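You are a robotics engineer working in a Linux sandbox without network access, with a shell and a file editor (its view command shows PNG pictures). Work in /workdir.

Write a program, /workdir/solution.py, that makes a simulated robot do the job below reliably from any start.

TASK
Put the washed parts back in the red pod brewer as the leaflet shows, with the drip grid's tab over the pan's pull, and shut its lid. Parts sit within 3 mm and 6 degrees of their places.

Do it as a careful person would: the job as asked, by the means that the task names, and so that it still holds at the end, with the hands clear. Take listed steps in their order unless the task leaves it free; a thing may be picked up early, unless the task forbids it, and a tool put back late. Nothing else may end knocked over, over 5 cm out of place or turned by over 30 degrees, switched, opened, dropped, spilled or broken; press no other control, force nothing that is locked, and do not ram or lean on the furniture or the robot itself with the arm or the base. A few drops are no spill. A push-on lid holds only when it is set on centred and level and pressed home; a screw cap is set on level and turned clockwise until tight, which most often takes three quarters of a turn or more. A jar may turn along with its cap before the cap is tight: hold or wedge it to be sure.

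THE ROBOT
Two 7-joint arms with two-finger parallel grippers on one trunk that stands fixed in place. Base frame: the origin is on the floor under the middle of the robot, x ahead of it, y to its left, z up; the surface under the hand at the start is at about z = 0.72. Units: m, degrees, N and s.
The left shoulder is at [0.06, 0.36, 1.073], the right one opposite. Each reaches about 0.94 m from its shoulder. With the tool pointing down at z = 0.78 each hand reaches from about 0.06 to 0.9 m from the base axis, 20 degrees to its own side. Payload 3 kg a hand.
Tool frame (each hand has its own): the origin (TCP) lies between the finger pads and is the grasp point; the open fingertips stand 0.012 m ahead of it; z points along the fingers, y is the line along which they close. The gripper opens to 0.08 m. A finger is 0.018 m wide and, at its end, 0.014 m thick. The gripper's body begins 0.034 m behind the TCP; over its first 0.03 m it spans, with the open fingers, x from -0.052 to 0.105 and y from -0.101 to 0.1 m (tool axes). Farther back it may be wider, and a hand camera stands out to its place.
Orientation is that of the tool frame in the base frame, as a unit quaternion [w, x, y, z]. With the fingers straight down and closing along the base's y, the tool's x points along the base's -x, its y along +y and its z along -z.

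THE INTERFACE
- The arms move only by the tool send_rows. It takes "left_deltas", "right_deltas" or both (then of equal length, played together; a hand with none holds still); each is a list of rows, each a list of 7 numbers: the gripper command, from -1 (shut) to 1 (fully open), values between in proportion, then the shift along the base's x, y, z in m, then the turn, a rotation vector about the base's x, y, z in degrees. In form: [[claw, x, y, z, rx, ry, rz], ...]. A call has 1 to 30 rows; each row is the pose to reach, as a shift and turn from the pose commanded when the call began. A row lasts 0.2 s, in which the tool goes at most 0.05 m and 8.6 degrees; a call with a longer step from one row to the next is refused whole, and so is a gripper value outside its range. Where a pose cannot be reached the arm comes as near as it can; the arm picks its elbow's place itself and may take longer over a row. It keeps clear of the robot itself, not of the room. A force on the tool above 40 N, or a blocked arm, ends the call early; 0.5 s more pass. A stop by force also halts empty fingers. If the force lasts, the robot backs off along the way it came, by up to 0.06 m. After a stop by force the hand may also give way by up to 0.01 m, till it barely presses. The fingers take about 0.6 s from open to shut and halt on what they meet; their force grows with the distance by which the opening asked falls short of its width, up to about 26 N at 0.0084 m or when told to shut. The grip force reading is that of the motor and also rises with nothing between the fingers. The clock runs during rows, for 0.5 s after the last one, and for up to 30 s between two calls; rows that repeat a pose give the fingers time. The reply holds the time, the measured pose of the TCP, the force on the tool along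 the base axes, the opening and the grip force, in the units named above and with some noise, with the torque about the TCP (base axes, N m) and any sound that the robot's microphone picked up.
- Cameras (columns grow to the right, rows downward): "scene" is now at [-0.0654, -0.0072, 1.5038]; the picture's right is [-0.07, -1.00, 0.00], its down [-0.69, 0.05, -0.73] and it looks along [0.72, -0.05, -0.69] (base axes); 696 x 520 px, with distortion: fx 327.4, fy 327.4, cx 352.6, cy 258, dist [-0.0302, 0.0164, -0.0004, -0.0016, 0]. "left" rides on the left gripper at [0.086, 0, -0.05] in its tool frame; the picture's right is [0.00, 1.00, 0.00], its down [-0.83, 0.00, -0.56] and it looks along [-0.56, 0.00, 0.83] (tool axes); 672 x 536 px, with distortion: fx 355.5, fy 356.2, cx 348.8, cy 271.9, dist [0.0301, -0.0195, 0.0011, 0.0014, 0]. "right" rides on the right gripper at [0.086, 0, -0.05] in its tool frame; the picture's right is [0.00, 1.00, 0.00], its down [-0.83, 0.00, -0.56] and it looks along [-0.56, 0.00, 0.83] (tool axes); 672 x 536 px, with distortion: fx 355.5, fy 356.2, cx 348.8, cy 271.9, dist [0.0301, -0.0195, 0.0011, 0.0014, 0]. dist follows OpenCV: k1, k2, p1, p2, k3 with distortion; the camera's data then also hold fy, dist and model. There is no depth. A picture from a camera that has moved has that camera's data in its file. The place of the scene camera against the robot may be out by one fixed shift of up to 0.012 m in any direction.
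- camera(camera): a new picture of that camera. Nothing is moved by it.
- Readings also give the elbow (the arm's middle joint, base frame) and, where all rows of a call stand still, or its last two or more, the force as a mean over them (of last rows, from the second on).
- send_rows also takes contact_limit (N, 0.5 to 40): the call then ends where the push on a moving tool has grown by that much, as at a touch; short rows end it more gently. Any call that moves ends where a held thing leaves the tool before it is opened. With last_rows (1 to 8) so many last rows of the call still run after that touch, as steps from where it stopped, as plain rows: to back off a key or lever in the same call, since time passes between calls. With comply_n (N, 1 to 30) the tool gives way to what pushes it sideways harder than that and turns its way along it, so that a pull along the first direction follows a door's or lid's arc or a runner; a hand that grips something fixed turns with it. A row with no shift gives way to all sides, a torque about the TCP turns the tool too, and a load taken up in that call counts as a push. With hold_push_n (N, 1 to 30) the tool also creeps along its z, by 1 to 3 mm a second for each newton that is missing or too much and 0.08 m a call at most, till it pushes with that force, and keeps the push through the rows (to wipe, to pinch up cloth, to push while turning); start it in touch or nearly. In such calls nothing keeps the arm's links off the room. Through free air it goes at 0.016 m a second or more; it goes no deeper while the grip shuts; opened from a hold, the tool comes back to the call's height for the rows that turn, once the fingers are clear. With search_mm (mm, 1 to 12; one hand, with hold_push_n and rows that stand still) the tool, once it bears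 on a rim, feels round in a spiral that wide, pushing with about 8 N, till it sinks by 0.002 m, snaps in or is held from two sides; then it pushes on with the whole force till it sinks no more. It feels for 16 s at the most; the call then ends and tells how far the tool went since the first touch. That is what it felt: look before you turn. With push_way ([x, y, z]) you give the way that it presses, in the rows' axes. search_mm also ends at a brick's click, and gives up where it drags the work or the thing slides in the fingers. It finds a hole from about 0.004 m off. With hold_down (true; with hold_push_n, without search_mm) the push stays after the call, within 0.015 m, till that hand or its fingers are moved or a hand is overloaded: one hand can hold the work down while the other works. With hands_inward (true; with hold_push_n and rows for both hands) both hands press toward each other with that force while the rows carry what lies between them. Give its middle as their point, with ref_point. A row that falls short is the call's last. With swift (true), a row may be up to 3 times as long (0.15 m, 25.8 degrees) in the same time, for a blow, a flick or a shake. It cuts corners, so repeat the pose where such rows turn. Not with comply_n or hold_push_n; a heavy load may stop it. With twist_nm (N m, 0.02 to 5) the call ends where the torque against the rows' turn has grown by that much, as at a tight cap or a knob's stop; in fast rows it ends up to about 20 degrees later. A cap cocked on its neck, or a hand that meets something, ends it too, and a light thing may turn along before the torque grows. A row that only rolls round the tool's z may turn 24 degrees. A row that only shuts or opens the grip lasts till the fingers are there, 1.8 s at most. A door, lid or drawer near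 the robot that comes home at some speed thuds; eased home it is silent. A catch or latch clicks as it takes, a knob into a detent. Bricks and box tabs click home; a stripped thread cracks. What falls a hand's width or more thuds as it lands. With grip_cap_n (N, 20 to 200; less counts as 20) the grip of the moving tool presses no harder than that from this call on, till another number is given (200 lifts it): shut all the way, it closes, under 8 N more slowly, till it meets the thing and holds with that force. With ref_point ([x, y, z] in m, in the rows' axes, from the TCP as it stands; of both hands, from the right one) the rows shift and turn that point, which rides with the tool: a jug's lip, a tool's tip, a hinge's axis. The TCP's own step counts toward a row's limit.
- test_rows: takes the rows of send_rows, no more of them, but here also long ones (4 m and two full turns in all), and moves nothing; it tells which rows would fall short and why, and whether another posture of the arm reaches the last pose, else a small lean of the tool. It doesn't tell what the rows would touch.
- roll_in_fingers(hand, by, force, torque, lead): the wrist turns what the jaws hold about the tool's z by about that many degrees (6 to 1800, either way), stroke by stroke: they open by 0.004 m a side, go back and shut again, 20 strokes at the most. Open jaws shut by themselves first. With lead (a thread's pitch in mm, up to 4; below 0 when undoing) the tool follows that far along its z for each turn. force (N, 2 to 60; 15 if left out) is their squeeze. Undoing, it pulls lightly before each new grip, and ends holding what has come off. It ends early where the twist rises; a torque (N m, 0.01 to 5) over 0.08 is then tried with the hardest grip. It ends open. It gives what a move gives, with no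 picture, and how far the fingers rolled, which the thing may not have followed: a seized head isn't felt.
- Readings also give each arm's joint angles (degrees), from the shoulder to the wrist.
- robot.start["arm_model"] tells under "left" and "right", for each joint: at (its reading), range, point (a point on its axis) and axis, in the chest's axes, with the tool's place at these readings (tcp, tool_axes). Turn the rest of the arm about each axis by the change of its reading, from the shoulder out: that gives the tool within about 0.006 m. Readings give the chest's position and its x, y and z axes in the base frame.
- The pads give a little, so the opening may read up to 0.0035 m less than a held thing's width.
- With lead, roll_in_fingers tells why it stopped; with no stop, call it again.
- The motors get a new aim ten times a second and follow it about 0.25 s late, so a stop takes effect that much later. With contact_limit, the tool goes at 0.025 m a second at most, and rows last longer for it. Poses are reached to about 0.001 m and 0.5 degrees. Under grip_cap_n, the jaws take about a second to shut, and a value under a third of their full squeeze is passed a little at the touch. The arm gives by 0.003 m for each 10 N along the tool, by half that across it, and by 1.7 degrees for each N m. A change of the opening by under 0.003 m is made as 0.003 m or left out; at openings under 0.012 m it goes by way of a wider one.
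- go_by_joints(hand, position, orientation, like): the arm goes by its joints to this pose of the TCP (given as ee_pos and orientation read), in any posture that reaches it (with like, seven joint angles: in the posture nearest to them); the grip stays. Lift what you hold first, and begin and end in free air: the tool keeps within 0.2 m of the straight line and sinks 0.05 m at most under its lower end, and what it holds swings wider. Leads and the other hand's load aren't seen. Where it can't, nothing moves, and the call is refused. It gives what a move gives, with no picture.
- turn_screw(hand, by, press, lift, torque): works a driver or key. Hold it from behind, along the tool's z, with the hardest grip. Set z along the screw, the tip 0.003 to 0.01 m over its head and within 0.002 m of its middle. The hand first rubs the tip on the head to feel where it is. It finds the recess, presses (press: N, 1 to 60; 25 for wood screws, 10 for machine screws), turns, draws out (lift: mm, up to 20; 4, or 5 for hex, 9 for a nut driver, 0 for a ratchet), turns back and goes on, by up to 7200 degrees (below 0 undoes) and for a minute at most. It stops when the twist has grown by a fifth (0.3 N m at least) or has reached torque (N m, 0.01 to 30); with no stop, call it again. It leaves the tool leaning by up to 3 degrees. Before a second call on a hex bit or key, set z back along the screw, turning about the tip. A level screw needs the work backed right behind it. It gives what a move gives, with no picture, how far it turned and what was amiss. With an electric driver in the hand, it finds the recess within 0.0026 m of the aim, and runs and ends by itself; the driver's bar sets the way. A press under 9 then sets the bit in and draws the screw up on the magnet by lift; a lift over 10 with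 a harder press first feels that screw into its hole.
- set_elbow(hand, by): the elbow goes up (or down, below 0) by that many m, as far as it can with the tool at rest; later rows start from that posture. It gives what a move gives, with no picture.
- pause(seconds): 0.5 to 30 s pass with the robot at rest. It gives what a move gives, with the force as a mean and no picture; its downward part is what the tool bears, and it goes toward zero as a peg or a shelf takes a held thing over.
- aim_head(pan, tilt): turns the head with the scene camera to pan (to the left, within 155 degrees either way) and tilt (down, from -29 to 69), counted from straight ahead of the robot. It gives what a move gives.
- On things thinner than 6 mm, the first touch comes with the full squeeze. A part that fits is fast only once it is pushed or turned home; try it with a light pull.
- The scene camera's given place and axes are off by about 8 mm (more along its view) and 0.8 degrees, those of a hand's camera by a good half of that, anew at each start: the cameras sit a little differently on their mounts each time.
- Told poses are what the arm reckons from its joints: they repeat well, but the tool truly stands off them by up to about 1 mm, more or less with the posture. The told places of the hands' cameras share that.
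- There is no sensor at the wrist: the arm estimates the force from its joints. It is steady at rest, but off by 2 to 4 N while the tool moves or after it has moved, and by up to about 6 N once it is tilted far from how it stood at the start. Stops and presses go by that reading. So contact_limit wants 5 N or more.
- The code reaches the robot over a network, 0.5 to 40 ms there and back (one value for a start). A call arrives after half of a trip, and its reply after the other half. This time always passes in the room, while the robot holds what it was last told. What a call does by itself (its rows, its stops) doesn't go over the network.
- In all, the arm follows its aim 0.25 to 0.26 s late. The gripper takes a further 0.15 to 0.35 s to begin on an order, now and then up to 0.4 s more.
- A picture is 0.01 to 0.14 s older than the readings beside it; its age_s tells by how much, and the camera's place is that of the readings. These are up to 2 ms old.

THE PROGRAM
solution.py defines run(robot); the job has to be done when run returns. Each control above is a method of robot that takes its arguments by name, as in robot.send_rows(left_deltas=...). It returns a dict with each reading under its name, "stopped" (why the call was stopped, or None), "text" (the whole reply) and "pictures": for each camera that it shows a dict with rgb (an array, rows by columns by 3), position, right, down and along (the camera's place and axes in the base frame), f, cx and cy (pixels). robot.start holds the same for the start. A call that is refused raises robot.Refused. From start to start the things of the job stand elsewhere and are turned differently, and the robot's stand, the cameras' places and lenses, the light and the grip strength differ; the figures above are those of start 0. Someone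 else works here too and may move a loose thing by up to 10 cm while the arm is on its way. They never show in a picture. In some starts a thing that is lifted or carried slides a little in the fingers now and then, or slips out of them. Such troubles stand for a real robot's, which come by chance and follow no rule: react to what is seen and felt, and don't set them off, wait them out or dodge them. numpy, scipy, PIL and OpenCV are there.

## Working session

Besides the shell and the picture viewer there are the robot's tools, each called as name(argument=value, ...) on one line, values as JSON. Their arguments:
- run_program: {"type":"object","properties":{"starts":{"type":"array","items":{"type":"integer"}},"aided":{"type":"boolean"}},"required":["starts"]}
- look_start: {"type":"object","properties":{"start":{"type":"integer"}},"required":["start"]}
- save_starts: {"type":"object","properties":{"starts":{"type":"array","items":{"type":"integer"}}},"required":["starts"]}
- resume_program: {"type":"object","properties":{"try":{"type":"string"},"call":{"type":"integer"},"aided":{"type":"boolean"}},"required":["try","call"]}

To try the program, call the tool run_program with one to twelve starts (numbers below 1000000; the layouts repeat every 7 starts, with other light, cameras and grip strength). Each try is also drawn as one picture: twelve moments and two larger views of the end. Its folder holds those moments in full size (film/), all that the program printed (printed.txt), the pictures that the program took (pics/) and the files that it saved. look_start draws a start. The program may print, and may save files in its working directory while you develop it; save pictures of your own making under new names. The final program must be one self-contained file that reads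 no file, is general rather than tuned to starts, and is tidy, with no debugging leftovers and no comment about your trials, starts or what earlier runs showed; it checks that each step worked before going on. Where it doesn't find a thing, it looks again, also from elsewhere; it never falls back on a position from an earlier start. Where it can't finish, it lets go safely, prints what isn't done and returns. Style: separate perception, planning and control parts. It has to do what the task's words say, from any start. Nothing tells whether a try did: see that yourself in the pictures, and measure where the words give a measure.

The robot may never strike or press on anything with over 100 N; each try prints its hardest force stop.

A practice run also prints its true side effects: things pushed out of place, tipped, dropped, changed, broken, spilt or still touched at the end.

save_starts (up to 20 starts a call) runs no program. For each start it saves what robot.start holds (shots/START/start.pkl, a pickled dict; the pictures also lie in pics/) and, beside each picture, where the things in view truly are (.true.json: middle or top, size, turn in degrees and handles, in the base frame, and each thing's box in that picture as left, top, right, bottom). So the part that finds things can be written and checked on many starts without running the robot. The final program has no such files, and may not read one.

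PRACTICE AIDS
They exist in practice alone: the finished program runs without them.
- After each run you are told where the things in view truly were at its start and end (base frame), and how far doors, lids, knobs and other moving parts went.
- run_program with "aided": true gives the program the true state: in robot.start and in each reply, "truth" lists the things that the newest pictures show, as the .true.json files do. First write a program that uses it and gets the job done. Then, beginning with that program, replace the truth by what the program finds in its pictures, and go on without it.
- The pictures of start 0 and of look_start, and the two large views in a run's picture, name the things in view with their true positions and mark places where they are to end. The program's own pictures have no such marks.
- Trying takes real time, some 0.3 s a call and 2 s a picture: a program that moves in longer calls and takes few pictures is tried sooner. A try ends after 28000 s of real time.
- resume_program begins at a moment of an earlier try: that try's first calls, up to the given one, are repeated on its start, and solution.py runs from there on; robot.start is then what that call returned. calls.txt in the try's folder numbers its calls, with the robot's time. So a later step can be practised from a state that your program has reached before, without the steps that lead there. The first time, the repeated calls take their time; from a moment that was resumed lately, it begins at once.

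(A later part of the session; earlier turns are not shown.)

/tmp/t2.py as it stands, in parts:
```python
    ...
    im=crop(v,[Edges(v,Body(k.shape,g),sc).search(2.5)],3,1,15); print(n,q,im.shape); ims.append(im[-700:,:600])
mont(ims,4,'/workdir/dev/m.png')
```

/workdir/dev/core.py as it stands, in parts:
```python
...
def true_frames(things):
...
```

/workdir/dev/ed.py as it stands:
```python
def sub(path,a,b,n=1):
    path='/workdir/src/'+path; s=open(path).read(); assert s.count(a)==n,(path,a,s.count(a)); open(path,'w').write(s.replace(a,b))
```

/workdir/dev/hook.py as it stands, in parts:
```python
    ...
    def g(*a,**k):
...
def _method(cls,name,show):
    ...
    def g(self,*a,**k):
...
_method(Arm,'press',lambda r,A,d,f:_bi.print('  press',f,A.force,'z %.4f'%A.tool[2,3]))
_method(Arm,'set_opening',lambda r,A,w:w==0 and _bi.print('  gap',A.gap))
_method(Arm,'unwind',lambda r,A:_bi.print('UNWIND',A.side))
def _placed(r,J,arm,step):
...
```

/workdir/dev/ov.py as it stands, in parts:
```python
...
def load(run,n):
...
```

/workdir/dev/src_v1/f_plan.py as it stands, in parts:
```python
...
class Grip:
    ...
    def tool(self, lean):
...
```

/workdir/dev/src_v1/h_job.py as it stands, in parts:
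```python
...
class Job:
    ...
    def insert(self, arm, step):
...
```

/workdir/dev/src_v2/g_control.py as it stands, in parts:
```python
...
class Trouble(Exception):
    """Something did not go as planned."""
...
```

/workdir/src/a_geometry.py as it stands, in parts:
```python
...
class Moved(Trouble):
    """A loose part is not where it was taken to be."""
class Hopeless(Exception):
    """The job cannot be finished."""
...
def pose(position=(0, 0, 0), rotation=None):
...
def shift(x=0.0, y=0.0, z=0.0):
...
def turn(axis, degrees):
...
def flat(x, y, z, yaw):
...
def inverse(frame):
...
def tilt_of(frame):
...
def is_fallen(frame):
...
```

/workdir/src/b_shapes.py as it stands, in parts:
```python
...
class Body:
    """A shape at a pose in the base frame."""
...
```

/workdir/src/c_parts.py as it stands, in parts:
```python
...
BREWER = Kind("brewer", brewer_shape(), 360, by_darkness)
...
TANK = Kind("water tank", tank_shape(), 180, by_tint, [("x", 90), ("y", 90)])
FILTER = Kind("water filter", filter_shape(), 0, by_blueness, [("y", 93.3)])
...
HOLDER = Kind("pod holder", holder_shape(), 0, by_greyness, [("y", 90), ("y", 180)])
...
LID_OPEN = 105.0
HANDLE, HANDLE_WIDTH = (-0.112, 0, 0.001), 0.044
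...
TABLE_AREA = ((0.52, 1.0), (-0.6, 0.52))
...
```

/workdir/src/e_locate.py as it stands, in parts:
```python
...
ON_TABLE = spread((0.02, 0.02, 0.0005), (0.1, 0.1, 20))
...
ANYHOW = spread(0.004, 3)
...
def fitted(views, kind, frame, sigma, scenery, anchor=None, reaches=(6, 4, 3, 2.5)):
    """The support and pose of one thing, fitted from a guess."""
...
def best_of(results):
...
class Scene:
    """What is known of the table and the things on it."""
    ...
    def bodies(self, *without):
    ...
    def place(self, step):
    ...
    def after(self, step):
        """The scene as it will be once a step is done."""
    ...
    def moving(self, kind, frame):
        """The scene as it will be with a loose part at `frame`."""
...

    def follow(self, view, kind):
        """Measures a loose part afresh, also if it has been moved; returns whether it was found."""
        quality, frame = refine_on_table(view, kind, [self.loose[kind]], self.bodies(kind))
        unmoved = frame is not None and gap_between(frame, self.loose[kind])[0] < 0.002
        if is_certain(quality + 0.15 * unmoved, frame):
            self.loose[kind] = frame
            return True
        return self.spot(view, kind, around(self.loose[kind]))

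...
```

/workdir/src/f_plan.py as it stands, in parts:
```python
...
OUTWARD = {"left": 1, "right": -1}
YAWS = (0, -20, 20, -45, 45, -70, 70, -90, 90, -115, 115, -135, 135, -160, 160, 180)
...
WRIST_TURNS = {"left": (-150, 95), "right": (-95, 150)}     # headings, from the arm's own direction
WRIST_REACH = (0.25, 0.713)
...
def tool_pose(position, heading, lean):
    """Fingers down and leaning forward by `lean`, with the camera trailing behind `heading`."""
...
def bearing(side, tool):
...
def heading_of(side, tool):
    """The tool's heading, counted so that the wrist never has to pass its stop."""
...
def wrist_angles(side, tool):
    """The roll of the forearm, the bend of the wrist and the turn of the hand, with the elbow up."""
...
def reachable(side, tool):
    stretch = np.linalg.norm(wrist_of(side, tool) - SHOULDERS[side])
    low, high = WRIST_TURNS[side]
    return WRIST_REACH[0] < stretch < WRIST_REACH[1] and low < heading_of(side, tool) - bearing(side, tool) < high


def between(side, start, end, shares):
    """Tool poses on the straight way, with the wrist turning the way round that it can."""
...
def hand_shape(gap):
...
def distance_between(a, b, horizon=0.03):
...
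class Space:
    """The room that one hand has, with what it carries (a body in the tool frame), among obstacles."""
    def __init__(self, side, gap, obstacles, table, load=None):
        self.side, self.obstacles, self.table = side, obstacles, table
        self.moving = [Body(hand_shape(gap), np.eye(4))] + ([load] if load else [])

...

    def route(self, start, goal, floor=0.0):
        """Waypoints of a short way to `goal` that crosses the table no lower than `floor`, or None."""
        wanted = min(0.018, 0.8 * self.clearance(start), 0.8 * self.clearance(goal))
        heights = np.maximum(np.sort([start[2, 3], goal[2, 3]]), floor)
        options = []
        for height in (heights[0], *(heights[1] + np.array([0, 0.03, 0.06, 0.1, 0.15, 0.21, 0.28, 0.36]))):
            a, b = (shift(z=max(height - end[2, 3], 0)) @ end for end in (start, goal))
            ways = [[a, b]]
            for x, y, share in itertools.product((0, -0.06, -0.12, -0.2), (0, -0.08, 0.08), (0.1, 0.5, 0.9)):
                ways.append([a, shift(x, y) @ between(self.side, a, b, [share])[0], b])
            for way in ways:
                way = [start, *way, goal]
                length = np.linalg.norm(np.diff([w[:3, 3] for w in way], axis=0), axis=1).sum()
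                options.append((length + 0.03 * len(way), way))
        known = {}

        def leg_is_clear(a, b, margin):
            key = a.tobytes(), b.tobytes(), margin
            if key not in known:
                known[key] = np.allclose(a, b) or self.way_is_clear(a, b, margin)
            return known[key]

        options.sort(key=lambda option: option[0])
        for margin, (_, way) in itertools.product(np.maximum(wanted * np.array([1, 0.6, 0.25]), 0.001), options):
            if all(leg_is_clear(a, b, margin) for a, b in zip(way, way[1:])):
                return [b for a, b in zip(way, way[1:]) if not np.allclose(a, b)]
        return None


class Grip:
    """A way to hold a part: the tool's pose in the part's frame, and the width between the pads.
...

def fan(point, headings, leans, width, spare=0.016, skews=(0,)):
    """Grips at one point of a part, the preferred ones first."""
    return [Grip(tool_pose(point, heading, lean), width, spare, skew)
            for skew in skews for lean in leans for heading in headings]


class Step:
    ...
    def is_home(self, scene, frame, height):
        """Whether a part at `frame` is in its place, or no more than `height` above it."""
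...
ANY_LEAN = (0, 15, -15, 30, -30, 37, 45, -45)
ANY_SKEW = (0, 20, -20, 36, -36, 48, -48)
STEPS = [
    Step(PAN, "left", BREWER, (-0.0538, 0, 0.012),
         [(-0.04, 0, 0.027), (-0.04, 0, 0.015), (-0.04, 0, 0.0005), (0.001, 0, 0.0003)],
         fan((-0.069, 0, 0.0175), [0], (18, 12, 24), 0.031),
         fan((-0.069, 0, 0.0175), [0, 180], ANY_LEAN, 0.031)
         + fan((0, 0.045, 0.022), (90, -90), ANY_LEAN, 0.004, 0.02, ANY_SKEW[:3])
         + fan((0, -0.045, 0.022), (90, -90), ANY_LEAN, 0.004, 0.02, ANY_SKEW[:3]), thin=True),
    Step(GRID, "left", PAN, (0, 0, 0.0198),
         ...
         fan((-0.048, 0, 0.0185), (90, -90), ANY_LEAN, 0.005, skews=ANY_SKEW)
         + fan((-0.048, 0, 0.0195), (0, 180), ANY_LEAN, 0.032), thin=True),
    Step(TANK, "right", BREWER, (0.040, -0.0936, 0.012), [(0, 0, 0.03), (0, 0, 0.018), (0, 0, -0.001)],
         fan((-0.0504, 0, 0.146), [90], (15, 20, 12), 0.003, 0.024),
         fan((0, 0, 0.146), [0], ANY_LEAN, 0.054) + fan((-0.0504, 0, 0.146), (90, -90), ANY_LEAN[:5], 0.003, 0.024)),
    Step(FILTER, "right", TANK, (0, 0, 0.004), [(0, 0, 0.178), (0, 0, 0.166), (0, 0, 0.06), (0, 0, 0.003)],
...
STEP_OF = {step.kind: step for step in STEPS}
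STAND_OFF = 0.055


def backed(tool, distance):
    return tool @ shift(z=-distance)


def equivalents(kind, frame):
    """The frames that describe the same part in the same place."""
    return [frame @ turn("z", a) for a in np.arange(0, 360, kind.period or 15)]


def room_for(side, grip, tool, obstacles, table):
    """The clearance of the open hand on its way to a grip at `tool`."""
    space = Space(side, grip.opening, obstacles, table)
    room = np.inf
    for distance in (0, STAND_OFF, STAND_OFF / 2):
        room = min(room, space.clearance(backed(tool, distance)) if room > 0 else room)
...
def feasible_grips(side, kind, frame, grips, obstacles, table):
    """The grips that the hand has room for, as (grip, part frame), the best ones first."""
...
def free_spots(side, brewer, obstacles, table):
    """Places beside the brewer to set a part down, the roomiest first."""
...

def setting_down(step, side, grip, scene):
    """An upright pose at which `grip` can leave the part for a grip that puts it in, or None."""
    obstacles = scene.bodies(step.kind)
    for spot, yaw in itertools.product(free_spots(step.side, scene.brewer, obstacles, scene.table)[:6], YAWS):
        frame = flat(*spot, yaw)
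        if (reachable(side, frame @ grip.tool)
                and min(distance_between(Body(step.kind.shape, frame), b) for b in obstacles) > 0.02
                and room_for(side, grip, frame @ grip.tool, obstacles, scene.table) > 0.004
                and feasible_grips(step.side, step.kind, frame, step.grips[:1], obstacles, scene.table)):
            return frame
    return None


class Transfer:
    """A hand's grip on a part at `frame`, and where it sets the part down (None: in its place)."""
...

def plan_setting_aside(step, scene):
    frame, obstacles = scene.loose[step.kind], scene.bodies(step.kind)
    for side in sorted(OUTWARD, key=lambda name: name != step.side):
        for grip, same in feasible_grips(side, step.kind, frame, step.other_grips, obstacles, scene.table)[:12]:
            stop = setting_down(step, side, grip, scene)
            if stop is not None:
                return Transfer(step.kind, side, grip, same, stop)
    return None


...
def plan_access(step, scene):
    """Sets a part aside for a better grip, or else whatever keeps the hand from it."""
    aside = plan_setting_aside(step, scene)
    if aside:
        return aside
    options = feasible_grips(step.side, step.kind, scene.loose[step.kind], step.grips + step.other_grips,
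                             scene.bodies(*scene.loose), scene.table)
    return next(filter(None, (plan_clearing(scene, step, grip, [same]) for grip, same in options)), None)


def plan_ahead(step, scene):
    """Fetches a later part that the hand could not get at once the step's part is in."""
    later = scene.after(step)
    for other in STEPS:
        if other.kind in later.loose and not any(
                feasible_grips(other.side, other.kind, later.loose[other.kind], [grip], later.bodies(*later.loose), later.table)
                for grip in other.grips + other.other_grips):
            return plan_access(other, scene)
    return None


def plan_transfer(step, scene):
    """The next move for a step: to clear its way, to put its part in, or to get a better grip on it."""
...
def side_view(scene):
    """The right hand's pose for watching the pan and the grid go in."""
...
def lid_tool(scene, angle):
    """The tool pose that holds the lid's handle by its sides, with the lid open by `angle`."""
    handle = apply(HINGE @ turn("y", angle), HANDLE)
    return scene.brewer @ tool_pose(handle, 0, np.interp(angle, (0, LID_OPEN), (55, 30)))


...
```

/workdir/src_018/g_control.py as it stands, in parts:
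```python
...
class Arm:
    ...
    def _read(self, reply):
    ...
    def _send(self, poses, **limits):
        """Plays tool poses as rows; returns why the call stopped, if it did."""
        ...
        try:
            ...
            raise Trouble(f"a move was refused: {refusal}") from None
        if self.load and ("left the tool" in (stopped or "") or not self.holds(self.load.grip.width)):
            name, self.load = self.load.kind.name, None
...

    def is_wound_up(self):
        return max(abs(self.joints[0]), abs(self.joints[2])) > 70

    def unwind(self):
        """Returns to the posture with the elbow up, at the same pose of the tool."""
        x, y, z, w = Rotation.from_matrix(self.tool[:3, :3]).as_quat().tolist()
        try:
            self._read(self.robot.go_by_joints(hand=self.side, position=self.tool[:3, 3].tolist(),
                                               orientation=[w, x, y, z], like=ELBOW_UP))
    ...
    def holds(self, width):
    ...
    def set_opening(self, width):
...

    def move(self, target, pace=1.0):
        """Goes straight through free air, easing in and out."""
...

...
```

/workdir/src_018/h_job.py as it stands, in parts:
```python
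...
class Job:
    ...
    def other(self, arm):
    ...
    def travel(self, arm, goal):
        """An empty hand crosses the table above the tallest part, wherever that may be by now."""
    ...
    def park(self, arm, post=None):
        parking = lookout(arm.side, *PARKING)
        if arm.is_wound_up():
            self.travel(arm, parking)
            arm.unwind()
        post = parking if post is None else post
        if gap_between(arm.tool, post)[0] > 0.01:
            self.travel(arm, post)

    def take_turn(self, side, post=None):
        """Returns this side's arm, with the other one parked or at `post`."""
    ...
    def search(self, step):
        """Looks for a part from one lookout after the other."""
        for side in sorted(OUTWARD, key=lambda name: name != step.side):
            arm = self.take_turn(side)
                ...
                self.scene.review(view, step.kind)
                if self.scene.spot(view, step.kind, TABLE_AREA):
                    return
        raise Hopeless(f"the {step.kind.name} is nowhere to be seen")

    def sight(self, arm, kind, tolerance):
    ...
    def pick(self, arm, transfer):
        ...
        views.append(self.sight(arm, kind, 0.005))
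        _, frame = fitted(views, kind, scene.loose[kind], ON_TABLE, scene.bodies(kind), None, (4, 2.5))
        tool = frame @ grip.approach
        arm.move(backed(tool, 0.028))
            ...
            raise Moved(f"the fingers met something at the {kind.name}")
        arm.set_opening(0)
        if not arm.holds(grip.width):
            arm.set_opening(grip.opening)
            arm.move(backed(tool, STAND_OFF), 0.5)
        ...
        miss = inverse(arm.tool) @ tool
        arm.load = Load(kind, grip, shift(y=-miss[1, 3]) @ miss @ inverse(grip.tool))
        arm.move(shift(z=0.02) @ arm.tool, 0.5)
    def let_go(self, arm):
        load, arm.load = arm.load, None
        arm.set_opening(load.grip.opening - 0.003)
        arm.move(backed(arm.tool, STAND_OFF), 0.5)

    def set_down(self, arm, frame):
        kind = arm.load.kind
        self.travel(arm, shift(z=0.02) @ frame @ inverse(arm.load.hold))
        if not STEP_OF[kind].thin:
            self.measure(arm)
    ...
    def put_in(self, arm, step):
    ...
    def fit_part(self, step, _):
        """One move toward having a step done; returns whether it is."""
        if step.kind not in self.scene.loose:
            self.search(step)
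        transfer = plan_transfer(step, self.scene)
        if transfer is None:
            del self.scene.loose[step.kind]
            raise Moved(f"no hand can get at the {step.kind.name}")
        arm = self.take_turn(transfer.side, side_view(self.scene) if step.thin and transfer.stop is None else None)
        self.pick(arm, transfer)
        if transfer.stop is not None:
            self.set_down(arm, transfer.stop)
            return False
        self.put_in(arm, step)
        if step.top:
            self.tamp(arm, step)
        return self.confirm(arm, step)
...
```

```bash
cd /workdir && python3 - <<'E'
import sys; sys.path.insert(0,'dev')
from ed import sub
P='f_plan.py'
sub(P,'''    low, high = WRIST_TURNS[side]
    return WRIST_REACH[0] < stretch < WRIST_REACH[1] and low < heading_of(side, tool) - bearing(side, tool) < high
''','''    low, high = WRIST_TURNS[side]
    roll, bend, twist = wrist_angles(side, tool)
    return (WRIST_REACH[0] < stretch < WRIST_REACH[1] and low < heading_of(side, tool) - bearing(side, tool) < high
            and (bend < 27 or roll < 100) and (bend < 40 or not 110 < twist < 160))
''')
sub(P,'''        self.side, self.obstacles, self.table = side, obstacles, table
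''','''        self.side, self.obstacles, self.table, self.load = side, obstacles, table, load
''')
sub(P,'''    def route(self, start, goal, floor=0.0):
        """Waypoints of a short way to `goal` that crosses the table no lower than `floor`, or None."""
''','''    def cost(self, way):
        """The length of a way, with what is carried high counting for more."""
        points = np.array([tool[:3, 3] for tool in way])
        heights = (points[1:, 2] + points[:-1, 2]) / 2 - points[:, 2].min()
        return np.linalg.norm(np.diff(points, axis=0), axis=1) @ (1 + 5 * heights * bool(self.load)) + 0.03 * len(way)

    def route(self, start, goal, floor=0.0):
        """Waypoints of a short way to `goal` that crosses the table no lower than `floor`, or None."""
''')
sub(P,'''            for way in ways:
                way = [start, *way, goal]
                length = np.linalg.norm(np.diff([w[:3, 3] for w in way], axis=0), axis=1).sum()
                options.append((length + 0.03 * len(way), way))
''','''            for top in between(self.side, a, b, (0.25, 0.5, 0.65, 0.8) if self.load else ()):
                ways.append([pose((*top[:2, 3], start[2, 3]), start[:3, :3]), top, b])
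            options += [[start, *way, goal] for way in ways]
''')
sub(P,'''        options.sort(key=lambda option: option[0])
        for margin, (_, way) in itertools''','''        options.sort(key=self.cost)
        for margin, way in itertools''')
sub(P,'''def fan(point, headings, leans, width, spare=0.016, skews=(0,)):
    """Grips at one point of a part, the preferred ones first."""
    return [Grip(tool_pose(point, heading, lean), width, spare, skew)
''','''def backed(tool, distance):
    return tool @ shift(z=-distance)


def fan(point, headings, leans, width, spare=0.016, skews=(0,), short=0.0):
    """Grips that aim at one point of a part and stop `short` of it, the preferred ones first."""
    return [Grip(backed(tool_pose(point, heading, lean), short), width, spare, skew)
''')
sub(P,'''STAND_OFF = 0.055


def backed(tool, distance):
    return tool @ shift(z=-distance)

''','''STAND_OFF = 0.055

# Grips on a fallen part: slanting ones to stand it up, square ones to turn it round first.
FALLEN_GRIPS = {
    TANK: fan((-0.0504, 0, 0.1537), (90, -90), [35], 0.003, 0.024, short=-0.007)
    + fan((-0.035, 0, 0.146), [0], (45, 35), 0.054) + fan((-0.04, 0, 0.08), (0,), [90], 0.054)
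    + fan((-0.04, 0, 0.08), (180,), [-90], 0.054),
    FILTER: fan((0, 0, 0.133), [0], (50, 42, 60), 0.020, short=0.009) + fan((0, 0, 0.07), [0], (90, -90), 0.010, short=0.002),
    HOLDER: fan((0, 0, 0.053), [0], (40, 45, 35), 0.051, 0.024) + fan((0, 0, 0.036), [0], (90, -90), 0.051, 0.024)
    + fan((0, 0, 0.014), [0], (-145, -138), 0.051, 0.024),
}


def moving_grips(step, frame):
    return FALLEN_GRIPS[step.kind] if is_fallen(frame) else step.other_grips

''')
sub(P,"fan((0, 0, 0.146), [0], ANY_LEAN, 0.054)","fan((0, 0, 0.146), [0], ANY_LEAN[:5], 0.054)")
sub(P,'''def setting_down(step, side, grip, scene):
    """An upright pose at which `grip` can leave the part for a grip that puts it in, or None."""
    obstacles = scene.bodies(step.kind)
    for spot, yaw in itertools.product(free_spots(step.side, scene.brewer, obstacles, scene.table)[:6], YAWS):
        frame = flat(*spot, yaw)
        if (reachable(side, frame @ grip.tool)
                and min(distance_between(Body(step.kind.shape, frame), b) for b in obstacles) > 0.02
                and room_for(side, grip, frame @ grip.tool, obstacles, scene.table) > 0.004
                and feasible_grips(step.side, step.kind, frame, step.grips[:1], obstacles, scene.table)):
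''','''def can_leave(side, grip, kind, frame, obstacles, table):
    return (room_for(side, grip, frame @ grip.tool, obstacles, table) > 0.004
            and min(distance_between(Body(kind.shape, frame), b) for b in obstacles) > 0.02)


def setting_down(step, side, grip, scene):
    """An upright pose at which `grip` can leave the part for a grip that puts it in, or None."""
    obstacles = scene.bodies(step.kind)
    for spot, yaw in itertools.product(free_spots(step.side, scene.brewer, obstacles, scene.table)[:6], YAWS):
        frame = flat(*spot, yaw)
        if (can_leave(side, grip, step.kind, frame, obstacles, scene.table)
                and feasible_grips(step.side, step.kind, frame, step.grips[:1], obstacles, scene.table)):
''')
sub(P,'''def plan_setting_aside(step, scene):
    frame, obstacles = scene.loose[step.kind], scene.bodies(step.kind)
    for side in sorted(OUTWARD, key=lambda name: name != step.side):
        for grip, same in feasible_grips(side, step.kind, frame, step.other_grips, obstacles, scene.table)[:12]:
            stop = setting_down(step, side, grip, scene)
            if stop is not None:
                return Transfer(step.kind, side, grip, same, stop)
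    return None
''','''def ways_to_take(step, scene):
    """The hands and grips, as (side, grip, part frame), with which a part can be moved."""
    frame, obstacles = scene.loose[step.kind], scene.bodies(step.kind)
    for side in sorted(OUTWARD, key=lambda name: name != step.side):
        for grip, same in feasible_grips(side, step.kind, frame, moving_grips(step, frame), obstacles, scene.table)[:12]:
            yield side, grip, same


def plan_standing(step, scene):
    """Stands a part where the grip that puts it in can be had."""
    for side, grip, same in ways_to_take(step, scene):
        stop = setting_down(step, side, grip, scene)
        if stop is not None:
            return Transfer(step.kind, side, grip, same, stop)
    return None


def plan_laying(step, scene):
    """Lays a fallen part down in such a way that it can be stood up."""
    kind, obstacles, ways = step.kind, scene.bodies(step.kind), list(ways_to_take(step, scene))
    spots = free_spots(step.side, scene.brewer, obstacles, scene.table)[:3]
    for spot, rest, yaw in itertools.product(spots, kind.rests[1:], YAWS):
        lying = flat(*spot, yaw) @ rest
        stops = (Transfer(kind, side, grip, same, stop) for side, grip, same in ways for stop in (lying, lying @ turn("z", 180))
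                 if can_leave(side, grip, kind, stop, obstacles, scene.table))
        transfer = next(stops, None)
        if transfer and plan_standing(step, scene.moving(kind, lying)):
            return transfer
    return None


def plan_setting_aside(step, scene):
    return plan_standing(step, scene) or (plan_laying(step, scene) if is_fallen(scene.loose[step.kind]) else None)
''')
sub(P,'''    options = feasible_grips(step.side, step.kind, scene.loose[step.kind], step.grips + step.other_grips,
                             scene.bodies(*scene.loose), scene.table)
''','''    frame = scene.loose[step.kind]
    options = feasible_grips(step.side, step.kind, frame, step.grips + moving_grips(step, frame),
                             scene.bodies(*scene.loose), scene.table)
''')
sub(P,"for grip in other.grips + other.other_grips):","for grip in other.grips + moving_grips(other, later.loose[other.kind])):")
sub(P,"(0, LID_OPEN), (55, 30))","(0, LID_OPEN), (15, 30))")
E
cat > /tmp/t.py <<'E'
import sys; sys.path.insert(0,'/workdir/dev')
from t1 import *
for st in STEPS:
    for name,gs in (('final',st.grips),('other',st.other_grips),('fallen',FALLEN_GRIPS.get(st.kind,[]))):
        print(st.kind.name,name,[round(1e3*distance_between(Body(hand_shape(g.opening),g.approach),Body(st.kind.shape,np.eye(4))),1) for g in gs].__repr__().replace('np.float64','').replace('(','').replace(')',''))
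E
python3 /tmp/t.py; python3 dev/t2.py 2>&1 | sed 's/np.float64//g' | tail -80
```

```text
drip pan final [2.1, 3.1, 1.3]
drip pan other [4.4, 4.4, 2.6, 1.9, 1.9, 2.6, 0.6, 0.0, 0.0, 0.6, 0.0, 0.0, 0.0, 0.0, 0.0, 0.0, 0.0, 0.0, 0.0, 0.0, 0.0, 0.0, 0.0, 0.0, 0.0, 0.0, 0.0, 0.0, 0.0, 0.0, 0.0, 0.0, 0.0, 0.0, 0.0, 0.0, 0.0, 0.0, 0.0, 0.0, 0.0, 0.0, 0.0, 0.0, 0.0, 0.0, 0.0, 0.0, 0.0, 0.0, 0.0, 0.0, 0.0, 0.0, 0.0, 0.0, 0.0, 0.0, 0.0, 0.0, 0.0, 0.0, 0.0, 0.0, 0.0, 0.0, 0.0, 0.0, 0.0, 0.0, 0.0, 0.0, 0.0, 0.0, 0.0, 0.0, 0.0, 0.0, 0.0, 0.0, 0.0, 0.0, 0.0, 0.0, 0.0, 0.0, 0.0, 0.0, 0.0, 0.0, 0.0, 0.0, 0.0, 0.0, 0.0, 0.0, 0.0, 0.0, 0.0, 0.0, 0.0, 0.0, 0.0, 0.0, 0.0, 0.0, 0.0, 0.0, 0.0, 0.0, 0.0, 0.0]
drip pan fallen []
drip grid final [3.4, 3.5]
drip grid other [3.7, 3.7, 1.8, 1.8, 1.8, 1.8, 0.8, 0.8, 0.8, 0.8, 0.7, 0.7, 0.9, 0.9, 0.9, 0.9, 3.7, 3.7, 1.8, 1.8, 1.8, 1.8, 0.8, 0.8, 0.8, 0.8, 0.7, 0.7, 0.9, 0.9, 0.9, 0.9, 3.7, 3.7, 1.8, 1.8, 1.8, 1.8, 0.8, 0.8, 0.8, 0.8, 0.7, 0.7, 0.9, 0.9, 0.9, 0.9, 3.7, 3.7, 1.8, 1.8, 1.8, 1.8, 0.8, 0.8, 0.8, 0.8, 0.7, 0.7, 0.9, 0.9, 0.9, 0.9, 3.7, 3.7, 1.8, 1.8, 1.8, 1.8, 0.8, 0.8, 0.8, 0.8, 0.7, 0.7, 0.9, 0.9, 0.9, 0.9, 3.7, 3.7, 1.8, 1.8, 1.8, 1.8, 0.8, 0.8, 0.8, 0.8, 0.7, 0.7, 0.9, 0.9, 0.9, 0.9, 3.7, 3.7, 1.8, 1.8, 1.8, 1.8, 0.8, 0.8, 0.8, 0.8, 0.7, 0.7, 0.9, 0.9, 0.9, 0.9, 4.7, 4.7, 3.3, 2.8, 2.8, 3.3, 1.8, 1.8, 1.8, 1.8, 1.7, 1.7, 1.9, 0.0, 1.9, 1.9]
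drip grid fallen []
water tank final [8.3, 6.7, 9.4]
water tank other [8.2, 8.2, 8.2, 4.9, 4.9, 12.0, 12.0, 8.3, 8.3, 8.3, 8.3, 2.6, 2.6, 2.6, 2.6]
water tank fallen [5.4, 5.4, 8.2, 8.2, 8.2, 8.2]
water filter final [8.0, 8.0, 8.0]
water filter other [8.0, 8.0, 8.0, 8.0, 8.0, 8.0, 8.0, 8.0]
water filter fallen [8.0, 8.0, 8.0, 8.1, 8.1]
tank cover final [2.5, 2.1, 1.8]
tank cover other [4.7, 2.8, 2.8, 1.8, 1.8, 1.7, 1.9, 1.9, 4.7, 2.8, 2.8, 1.8, 1.8, 1.7, 1.9, 1.9, 4.7, 2.8, 2.8, 1.8, 1.8, 1.7, 1.9, 1.9, 4.7, 2.8, 2.8, 1.8, 1.8, 1.7, 1.9, 1.9, 4.7, 2.8, 2.8, 1.8, 1.8, 1.7, 1.9, 1.9, 4.7, 2.8, 2.8, 1.8, 1.8, 1.7, 1.9, 1.9, 4.7, 2.8, 2.8, 1.8, 1.8, 1.7, 1.9, 1.9, 4.7, 2.8, 2.8, 1.8, 1.8, 1.7, 1.9, 1.9]
tank cover fallen []
pod holder final [8.1, 8.1]
pod holder other [8.1, 8.1, 8.1, 8.1, 8.1, 8.1, 8.1, 8.1]
pod holder fallen [9.4, 8.4, 10.6, 8.6, 8.6, 11.7, 11.0]
('tank cover', 'right', 0.011, -48, 40, 37, (array([ 0.71, -0.3 ,  0.72]), 0)) 1.302015781402588
layout 0
   ('drip pan', 'left', 0.031, 0, -1, 18, None) 0.7
   ('drip grid', 'left', 0.005, 0, -89, 15, (array([0.7 , 0.29, 0.72]), 0)) 1.9
   ('drip grid', 'left', 0.032, 0, 0, 28, None) 0.6
   ('water tank', 'right', 0.003, 0, 100, 15, None) 0.6
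   ('water filter', 'right', 0.02, 0, 41, 15, None) 1.1
   ('tank cover', 'right', 0.047, 0, 18, 18, None) 0.3
   ('pod holder', 'left', 0.051, 0, -41, 15, None) 0.5
layout 1
   ('pod holder', 'left', 0.051, 0, -1, 0, (array([0.81, 0.39, 0.72]), 0)) 2.1
   ('drip pan', 'left', 0.031, 0, 43, 18, None) 0.6
   ('drip grid', 'left', 0.032, 0, -24, 28, None) 0.5
   ('water tank', 'right', 0.003, 0, 87, 15, None) 0.6
   ('water filter', 'right', 0.02, 0, 52, 15, None) 1.0
   ('tank cover', 'right', 0.047, 0, 19, 18, None) 0.3
   ('pod holder', 'left', 0.051, 0, 0, 15, None) 0.5
layout 2
   ('pod holder', 'left', 0.051, 0, -5, 15, (array([0.65, 0.34, 0.72]), 0)) 2.2
   ('drip pan', 'left', 0.031, 0, -9, 18, None) 0.6
   ('drip grid', 'left', 0.032, 0, 28, 28, None) 0.6
   ('water tank', 'right', 0.003, 0, 71, 15, None) 0.9
   ('water filter', 'right', 0.02, 0, 43, 15, None) 1.3
   ('tank cover', 'right', 0.011, 0, 104, 0, (array([ 0.69, -0.34,  0.72]), 0)) 1.7
   ('tank cover', 'right', 0.047, 0, 90, 18, None) 0.3
   ('pod holder', 'left', 0.051, 0, 0, 15, None) 0.6
layout 3
   ('drip pan', 'left', 0.031, 0, -14, 18, None) 0.6
   ('drip grid', 'left', 0.032, 0, 5, 28, None) 0.6
   ('water tank', 'right', 0.003, 0, 109, 15, None) 0.7
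   ('water filter', 'right', 0.02, 0, 39, 15, None) 1.2
   ('tank cover', 'right', 0.047, 0, 5, 30, None) 0.4
   ('pod holder', 'left', 0.051, 0, -11, 15, None) 0.5
layout 4
   ('drip pan', 'left', 0.031, 0, -1, 18, None) 0.6
   ('drip grid', 'left', 0.032, 0, 25, 28, None) 0.6
   ('water tank', 'right', 0.003, 0, 100, 15, None) 1.6
   ('water filter', 'right', 0.02, 0, 51, 15, None) 2.1
   ('tank cover', 'right', 0.011, -48, 39, 37, (array([ 0.71, -0.3 ,  0.72]), 0)) 1.3
   ('tank cover', 'right', 0.047, 0, 90, 18, None) 0.3
   ('pod holder', 'left', 0.051, 0, -46, 15, None) 0.4
layout 5
   ('drip pan', 'left', 0.031, 0, -14, 18, None) 0.6
   ('drip grid', 'left', 0.005, 0, -73, 15, (array([0.69, 0.29, 0.72]), 0)) 1.7
   ('drip grid', 'left', 0.032, 0, 0, 28, None) 0.6
   ('water tank', 'right', 0.003, 0, 98, 15, None) 0.6
   ('water filter', 'right', 0.02, 0, 44, 15, None) 1.1
   ('tank cover', 'right', 0.047, 0, -26, 18, None) 0.3
   ('pod holder', 'left', 0.051, 0, -18, 15, None) 0.5
layout 6
   ('drip pan', 'left', 0.031, 0, 5, 18, None) 0.5
   ('drip grid', 'left', 0.032, 0, -4, 28, None) 0.6
   ('water tank', 'right', 0.003, 0, 97, 15, None) 0.5
   ('water filter', 'right', 0.02, 0, 40, 15, None) 1.0
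   ('tank cover', 'right', 0.047, 0, -10, 24, None) 0.3
   ('pod holder', 'left', 0.051, 0, -45, 15, None) 0.5
```

```bash
cd /workdir && python3 - <<'E'
import sys; sys.path.insert(0,'dev')
from ed import sub
P='f_plan.py'
sub(P,'''         fan((-0.069, 0, 0.0175), [0, 180], ANY_LEAN, 0.031)
         + fan((0, 0.045, 0.022), (90, -90), ANY_LEAN, 0.004, 0.02, ANY_SKEW[:3])
         + fan((0, -0.045, 0.022), (90, -90), ANY_LEAN, 0.004, 0.02, ANY_SKEW[:3]), thin=True),''',
'''         fan((-0.072, 0, 0.0175), (0, 180), ANY_LEAN, 0.031)
         + fan((0, 0.046, 0.022), (0, 180), ANY_LEAN, 0.003, 0.02, ANY_SKEW[:3])
         + fan((0, -0.046, 0.022), (0, 180), ANY_LEAN, 0.003, 0.02, ANY_SKEW[:3]), thin=True),''')
sub(P,"fan((-0.048, 0, 0.0195), (0, 180), ANY_LEAN, 0.032)","fan((-0.048, 0, 0.0205), (0, 180), ANY_LEAN, 0.032)")
sub(P,'''    + fan((-0.035, 0, 0.146), [0], (45, 35), 0.054) + fan((-0.04, 0, 0.08), (0,), [90], 0.054)
    + fan((-0.04, 0, 0.08), (180,), [-90], 0.054),''','''    + fan((-0.035, 0, 0.146), [0], (45, 35), 0.054) + fan((-0.04, 0, 0.08), [0], [90], 0.054)
    + fan((-0.04, 0, 0.08), [180], [-90], 0.054),''')
P='g_control.py'
sub(P,'''        if self.load and ("left the tool" in (stopped or "") or not self.holds(self.load.grip.width)):''',
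'''        if self.load and not self.holds(self.load.grip.width):''')
sub(P,'''        return max(abs(self.joints[0]), abs(self.joints[2])) > 70

    def unwind(self):
        """Returns to the posture with the elbow up, at the same pose of the tool."""
        x, y, z, w = Rotation.from_matrix(self.tool[:3, :3]).as_quat().tolist()
        try:
            self._read(self.robot.go_by_joints(hand=self.side, position=self.tool[:3, 3].tolist(),''',
'''        return max(abs(self.joints[0]), abs(self.joints[2])) > 70 or abs(self.joints[4]) > 100

    def unwind(self, target):
        """Goes by the joints to `target`, in the posture with the elbow up."""
        x, y, z, w = Rotation.from_matrix(target[:3, :3]).as_quat().tolist()
        try:
            self._read(self.robot.go_by_joints(hand=self.side, position=target[:3, 3].tolist(),''')
sub(P,'''    def move(self, target, pace=1.0):''','''    def grasp(self, width):
        """Closes with the full force on something of this width; returns whether it is held."""
        self.set_opening(max(width - 0.015, 0))
        return self.holds(width)

    def move(self, target, pace=1.0):''')
P='h_job.py'
sub(P,'''        if arm.is_wound_up():
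            self.travel(arm, parking)
            arm.unwind()
''','''        if arm.is_wound_up():
            try:
                self.travel(arm, parking)
            except Trouble:
                arm.move(shift(z=max(self.scene.table + 0.4 - arm.tool[2, 3], 0)) @ arm.tool)
            arm.unwind(shift(z=max(arm.tool[2, 3] - parking[2, 3], 0)) @ parking)
''')
sub(P,'''        _, frame = fitted(views, kind, scene.loose[kind], ON_TABLE, scene.bodies(kind), None, (4, 2.5))
''','''        frame = scene.loose[kind]
        _, frame = fitted(views, kind, frame, ON_TABLE, scene.bodies(kind), pose(frame[:3, 3]), (4, 2.5))
''')
sub(P,'''        arm.set_opening(0)
        if not arm.holds(grip.width):
''','''        if not arm.grasp(grip.width):
''')
sub(P,'''            arm.set_opening(0)
            if not arm.holds(HANDLE_WIDTH):
''','''            if not arm.grasp(HANDLE_WIDTH):
''')
sub(P,"shift(y=-miss[1, 3]) @ miss @ inverse(grip.tool))","shift(y=-miss[1, 3]) @ miss @ inverse(grip.tool), frame)")
sub(P,'''            load = arm.load
            for hold in (load.hold, inverse(load.grip.tool)):
                stop = setting_down(STEP_OF[load.kind], arm.side, Grip(inverse(hold), load.grip.width, 0.016), self.scene)
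                if stop is not None:
                    load.hold = hold
                    return self.set_down(arm, stop)
            raise Trouble(f"there is no room to set the {load.kind.name} down")
''','''            load = arm.load
            for hold in (load.hold, inverse(load.grip.tool)):
                load.hold = hold
                stop = setting_down(STEP_OF[load.kind], arm.side, Grip(inverse(hold), load.grip.width, 0.016), self.scene)
                if stop is not None:
                    break
            self.set_down(arm, load.origin if stop is None else stop)
''')
sub(P,'''        """Looks for a part from one lookout after the other."""
''','''        """Looks for a part, on the table and in its place, from one lookout after the other."""
''')
sub(P,'''                if self.scene.spot(view, step.kind, TABLE_AREA):
                    return
        raise Hopeless(f"the {step.kind.name} is nowhere to be seen")
''','''                if self.scene.spot_in_place(view, step) or self.scene.spot(view, step.kind, TABLE_AREA):
                    return True
        return False
''')
sub(P,'''        if step.kind not in self.scene.loose:
            self.search(step)
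        transfer = plan_transfer(step, self.scene)
        if transfer is None:
            del self.scene.loose[step.kind]
            raise Moved(f"no hand can get at the {step.kind.name}")
        arm = self.take_turn(transfer.side, side_view(self.scene) if step.thin and transfer.stop is None else None)
        self.pick(arm, transfer)
        if transfer.stop is not None:
            self.set_down(arm, transfer.stop)
            return False
        self.put_in(arm, step)
        if step.top:
''','''        scene, post = self.scene, side_view(self.scene) if step.thin else None
        for other in STEPS:
            if other.kind not in (*scene.loose, *scene.seated) and not self.search(other) and other is step:
                raise Hopeless(f"the {step.kind.name} is nowhere to be seen")
        if step.kind in scene.seated:
            arm = self.take_turn(step.side, post)
            self.travel(arm, backed(scene.place(step) @ step.grips[0].tool, STAND_OFF))
        else:
            transfer = plan_transfer(step, scene)
            if transfer is None:
                del scene.loose[step.kind]
                raise Moved(f"no hand can get at the {step.kind.name}")
            arm = self.take_turn(transfer.side, post if transfer.stop is None else None)
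            self.pick(arm, transfer)
            if transfer.stop is not None:
                self.set_down(arm, transfer.stop)
                return False
            self.put_in(arm, step)
        if step.top:
''')
sub('e_locate.py','''    def follow(self, view, kind):''','''    def spot_in_place(self, view, step):
        """Looks whether a part is in its place, or only wants a push; returns whether it is."""
        if step.parent not in (BREWER, *self.seated):
            return False
        quality, frame = best_of(fitted([view], step.kind, shift(z=height) @ self.place(step), ANYHOW, self.bodies())
                                 for height in np.arange(0, step.snug + 0.001, 0.004))
        if quality > 0.6 and step.is_home(self, frame, step.snug + 0.0025):
            self.seated[step.kind] = inverse(self.brewer) @ self.place(step)
        return step.kind in self.seated

    def follow(self, view, kind):''')
E
sed -i "s/_method(Arm,'set_opening',lambda r,A,w:w==0 and _bi.print('  gap',A.gap))/_method(Arm,'grasp',lambda r,A,w:_bi.print('  gap',A.gap,_LAST[0][A.side+'_gripper_force']))/; s/_method(Arm,'unwind',lambda r,A:/_method(Arm,'unwind',lambda r,A,t:/" dev/hook.py
cat >> dev/hook.py <<'E'
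_method(Scene,'spot_in_place',lambda r,S,v,st:_bi.print('inplace',st.kind.name,r,[round(q,2) for k,(q,f) in _Q[-4:] if k is st.kind]))
E
cat > dev/t7.py <<'E'
import sys; sys.path.insert(0,'/workdir/dev')
from t1 import *
def show(r): return r and f"{r.side} w{r.grip.width} h{heading_of(r.side,r.tool):.0f} l{180-tilt_of(r.tool):.0f} -> "+('in' if r.stop is None else f"{r.stop[:2,3].round(2)} tilt{tilt_of(r.stop):.0f} h{heading_of(r.side,r.stop@r.grip.tool):.0f} l{180-tilt_of(r.stop@r.grip.tool):.0f}")
rng=np.random.default_rng(int(sys.argv[3])); kind={'h':HOLDER,'f':FILTER,'t':TANK}[sys.argv[1]]; ri=int(sys.argv[2]); ok=0;N=int(sys.argv[4])
for i in range(N):
    n=i%7; T={}
    for f in glob.glob(f'/workdir/shots/{n}/pics/*.true.json'): T.update(true_frames(json.load(open(f))))
    S=Scene(); S.brewer=T.pop(BREWER); S.loose=T
    for st in STEPS:
        if st.kind is kind: break
        S=S.after(st)
    while True:
        p=T[kind][:2,3]+rng.normal(0,.08,2); yaw=rng.uniform(-180,180); fr=flat(*p,.72,yaw)@kind.rests[ri]
        if .56<p[0]<.95 and min(distance_between(Body(kind.shape,fr),b) for b in S.bodies(kind))>0.001: break
    S.loose[kind]=fr; out=[]; t=time.time(); d=min(distance_between(Body(kind.shape,fr),b,.2) for b in S.bodies(kind))
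    for j in range(4):
        r=plan_transfer(st,S); out.append(show(r) if r is None or r.kind is kind else 'other')
        if r is None or r.stop is None: break
        if r.kind is kind:
            load_=Body(kind.shape,inverse(r.grip.tool)); sp=Space(r.side,r.grip.width,S.bodies(kind),.72,load_)
            if sp.route(shift(z=.02)@r.tool,shift(z=.02)@r.stop@r.grip.tool) is None: out.append('NOROUTE')
        S.loose[r.kind]=r.stop
    ok+=r is not None
    print(n,p.round(2),f'yaw{yaw:.0f} d{d*1e3:.0f}',out[:-1] if r else out,'%.0fs'%(time.time()-t),flush=True)
print(ok,'/',N)
E
python3 dev/t7.py h 1 0 21 > /tmp/a.txt & python3 dev/t7.py f 1 0 21; wait; cat /tmp/a.txt
```

```text
0 [ 0.64 -0.23] yaw-165 d33 ['right w0.01 h15 l3 -> [ 0.66 -0.39] tilt0 h-90 l90'] 3s
1 [ 0.63 -0.28] yaw149 d24 ['right w0.01 h-31 l3 -> [ 0.69 -0.37] tilt0 h-90 l90'] 3s
2 [ 0.58 -0.35] yaw15 d88 ['right w0.02 h15 l33 -> [ 0.65 -0.42] tilt0 h70 l60'] 4s
3 [ 0.7  -0.24] yaw-170 d28 [None] 6s
4 [ 0.83 -0.27] yaw53 d10 ['right w0.01 h53 l3 -> [ 0.65 -0.25] tilt93 h-45 l3', 'right w0.01 h135 l3 -> [ 0.71 -0.3 ] tilt0 h-90 l90'] 24s
5 [ 0.59 -0.32] yaw54 d99 ['right w0.01 h54 l3 -> [ 0.59 -0.2 ] tilt93 h-20 l3', 'right w0.01 h160 l3 -> [ 0.65 -0.23] tilt0 h-70 l90'] 16s
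6 [ 0.64 -0.29] yaw-131 d70 ['right w0.01 h49 l3 -> [ 0.68 -0.41] tilt0 h-90 l90'] 3s
0 [ 0.67 -0.2 ] yaw-68 d46 ['right w0.02 h-68 l33 -> [ 0.66 -0.39] tilt0 h70 l60'] 5s
1 [ 0.57 -0.25] yaw156 d65 ['right w0.01 h-24 l3 -> [ 0.69 -0.37] tilt0 h-90 l90'] 4s
2 [ 0.76 -0.41] yaw-64 d8 ['right w0.01 h116 l3 -> [ 0.65 -0.42] tilt0 h-90 l90'] 6s
3 [ 0.57 -0.33] yaw-159 d119 ['right w0.01 h21 l3 -> [ 0.66 -0.35] tilt0 h-90 l90'] 3s
4 [ 0.61 -0.18] yaw-18 d70 ['right w0.01 h162 l3 -> [ 0.71 -0.3 ] tilt0 h-90 l90'] 7s
5 [ 0.63 -0.37] yaw-147 d38 ['right w0.01 h33 l3 -> [ 0.65 -0.23] tilt0 h-70 l90'] 3s
6 [ 0.68 -0.25] yaw62 d24 ['right w0.01 h62 l3 -> [ 0.63 -0.36] tilt93 h-45 l3', 'right w0.01 h135 l3 -> [ 0.68 -0.41] tilt0 h-90 l90'] 20s
0 [ 0.57 -0.14] yaw93 d12 ['right w0.01 h93 l3 -> [ 0.61 -0.34] tilt93 h-45 l3', 'right w0.02 h-45 l33 -> [ 0.66 -0.39] tilt0 h70 l60'] 20s
1 [ 0.79 -0.23] yaw103 d2 ['other', 'right w0.01 h103 l3 -> [ 0.76 -0.2 ] tilt93 h-45 l3', 'right w0.01 h135 l3 -> [ 0.69 -0.21] tilt0 h-70 l90'] 30s
2 [ 0.61 -0.39] yaw76 d101 ['right w0.02 h76 l33 -> [ 0.65 -0.42] tilt0 h70 l60'] 4s
3 [ 0.71 -0.28] yaw82 d26 ['right w0.01 h82 l3 -> [ 0.61 -0.3 ] tilt93 h-45 l3', 'right w0.02 h-45 l33 -> [ 0.66 -0.35] tilt0 h70 l60'] 17s
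4 [ 0.67 -0.32] yaw-96 d121 ['right w0.01 h84 l3 -> [ 0.71 -0.3 ] tilt0 h-90 l90'] 5s
5 [ 0.58 -0.21] yaw155 d105 ['right w0.01 h-25 l3 -> [ 0.65 -0.23] tilt0 h-70 l90'] 3s
6 [ 0.67 -0.23] yaw41 d17 ['right w0.01 h41 l3 -> [ 0.63 -0.36] tilt93 h-45 l3', 'right w0.01 h135 l3 -> [ 0.68 -0.41] tilt0 h-90 l90'] 19s
20 / 21
0 [0.72 0.11] yaw-165 d30 [None] 7s
1 [0.71 0.21] yaw16 d106 ['left w0.051 h16 l0 -> [0.72 0.24] tilt90 h70 l0', 'left w0.051 h70 l50 -> [0.73 0.27] tilt0 h-0 l40'] 29s
2 [0.62 0.17] yaw-170 d99 ['left w0.051 h10 l0 -> [0.66 0.2 ] tilt90 h-135 l0', 'left w0.051 h45 l45 -> [0.69 0.22] tilt0 h-70 l45'] 15s
3 [0.73 0.05] yaw53 d15 [None] 7s
4 [0.81 0.13] yaw179 d31 [None] 6s
5 [0.68 0.15] yaw-68 d63 ['left w0.051 h-68 l0 -> [0.68 0.22] tilt90 h70 l0', 'left w0.051 h70 l50 -> [0.69 0.25] tilt0 h45 l40'] 29s
6 [0.65 0.1 ] yaw156 d46 ['right w0.051 h156 l50 -> [0.68 0.23] tilt0 h0 l40'] 5s
0 [0.81 0.18] yaw-39 d77 ['left w0.051 h-39 l0 -> [0.69 0.22] tilt90 h70 l0', 'left w0.051 h70 l50 -> [0.7  0.25] tilt0 h45 l40'] 32s
1 [0.58 0.25] yaw44 d149 ['left w0.051 h44 l50 -> [0.73 0.27] tilt0 h-0 l40'] 3s
2 [0.73 0.19] yaw103 d139 ['left w0.051 h-77 l0 -> [0.66 0.2 ] tilt90 h-135 l0', 'left w0.051 h45 l45 -> [0.69 0.22] tilt0 h-70 l45'] 14s
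3 [0.58 0.13] yaw62 d80 ['left w0.051 h62 l50 -> [0.7  0.21] tilt0 h-0 l40'] 3s
4 [0.86 0.23] yaw-49 d130 [None] 6s
5 [0.68 0.28] yaw178 d189 ['left w0.051 h-2 l0 -> [0.68 0.22] tilt90 h-110 l0', 'left w0.051 h70 l50 -> [0.69 0.25] tilt0 h45 l40'] 13s
6 [0.65 0.19] yaw93 d125 ['left w0.051 h-87 l0 -> [0.66 0.21] tilt90 h-135 l0', 'left w0.051 h45 l45 -> [0.68 0.23] tilt0 h-70 l45'] 13s
0 [0.87 0.14] yaw103 d66 [None] 6s
1 [0.57 0.04] yaw76 d5 [None] 6s
2 [0.64 0.13] yaw82 d66 ['left w0.051 h-98 l0 -> [0.66 0.2 ] tilt90 h-135 l0', 'left w0.051 h45 l45 -> [0.69 0.22] tilt0 h-70 l45'] 14s
3 [0.56 0.24] yaw-175 d200 ['right w0.051 h185 l50 -> [0.7  0.21] tilt0 h0 l40'] 7s
4 [0.86 0.09] yaw165 d24 [None] 7s
5 [0.65 0.21] yaw140 d130 ['left w0.051 h-40 l0 -> [0.68 0.22] tilt90 h-110 l0', 'left w0.051 h70 l50 -> [0.69 0.25] tilt0 h45 l40'] 14s
6 [0.74 0.19] yaw-84 d107 ['left w0.051 h-84 l0 -> [0.66 0.21] tilt90 h45 l0', 'left w0.051 h45 l45 -> [0.68 0.23] tilt0 h-70 l45'] 23s
14 / 21
```

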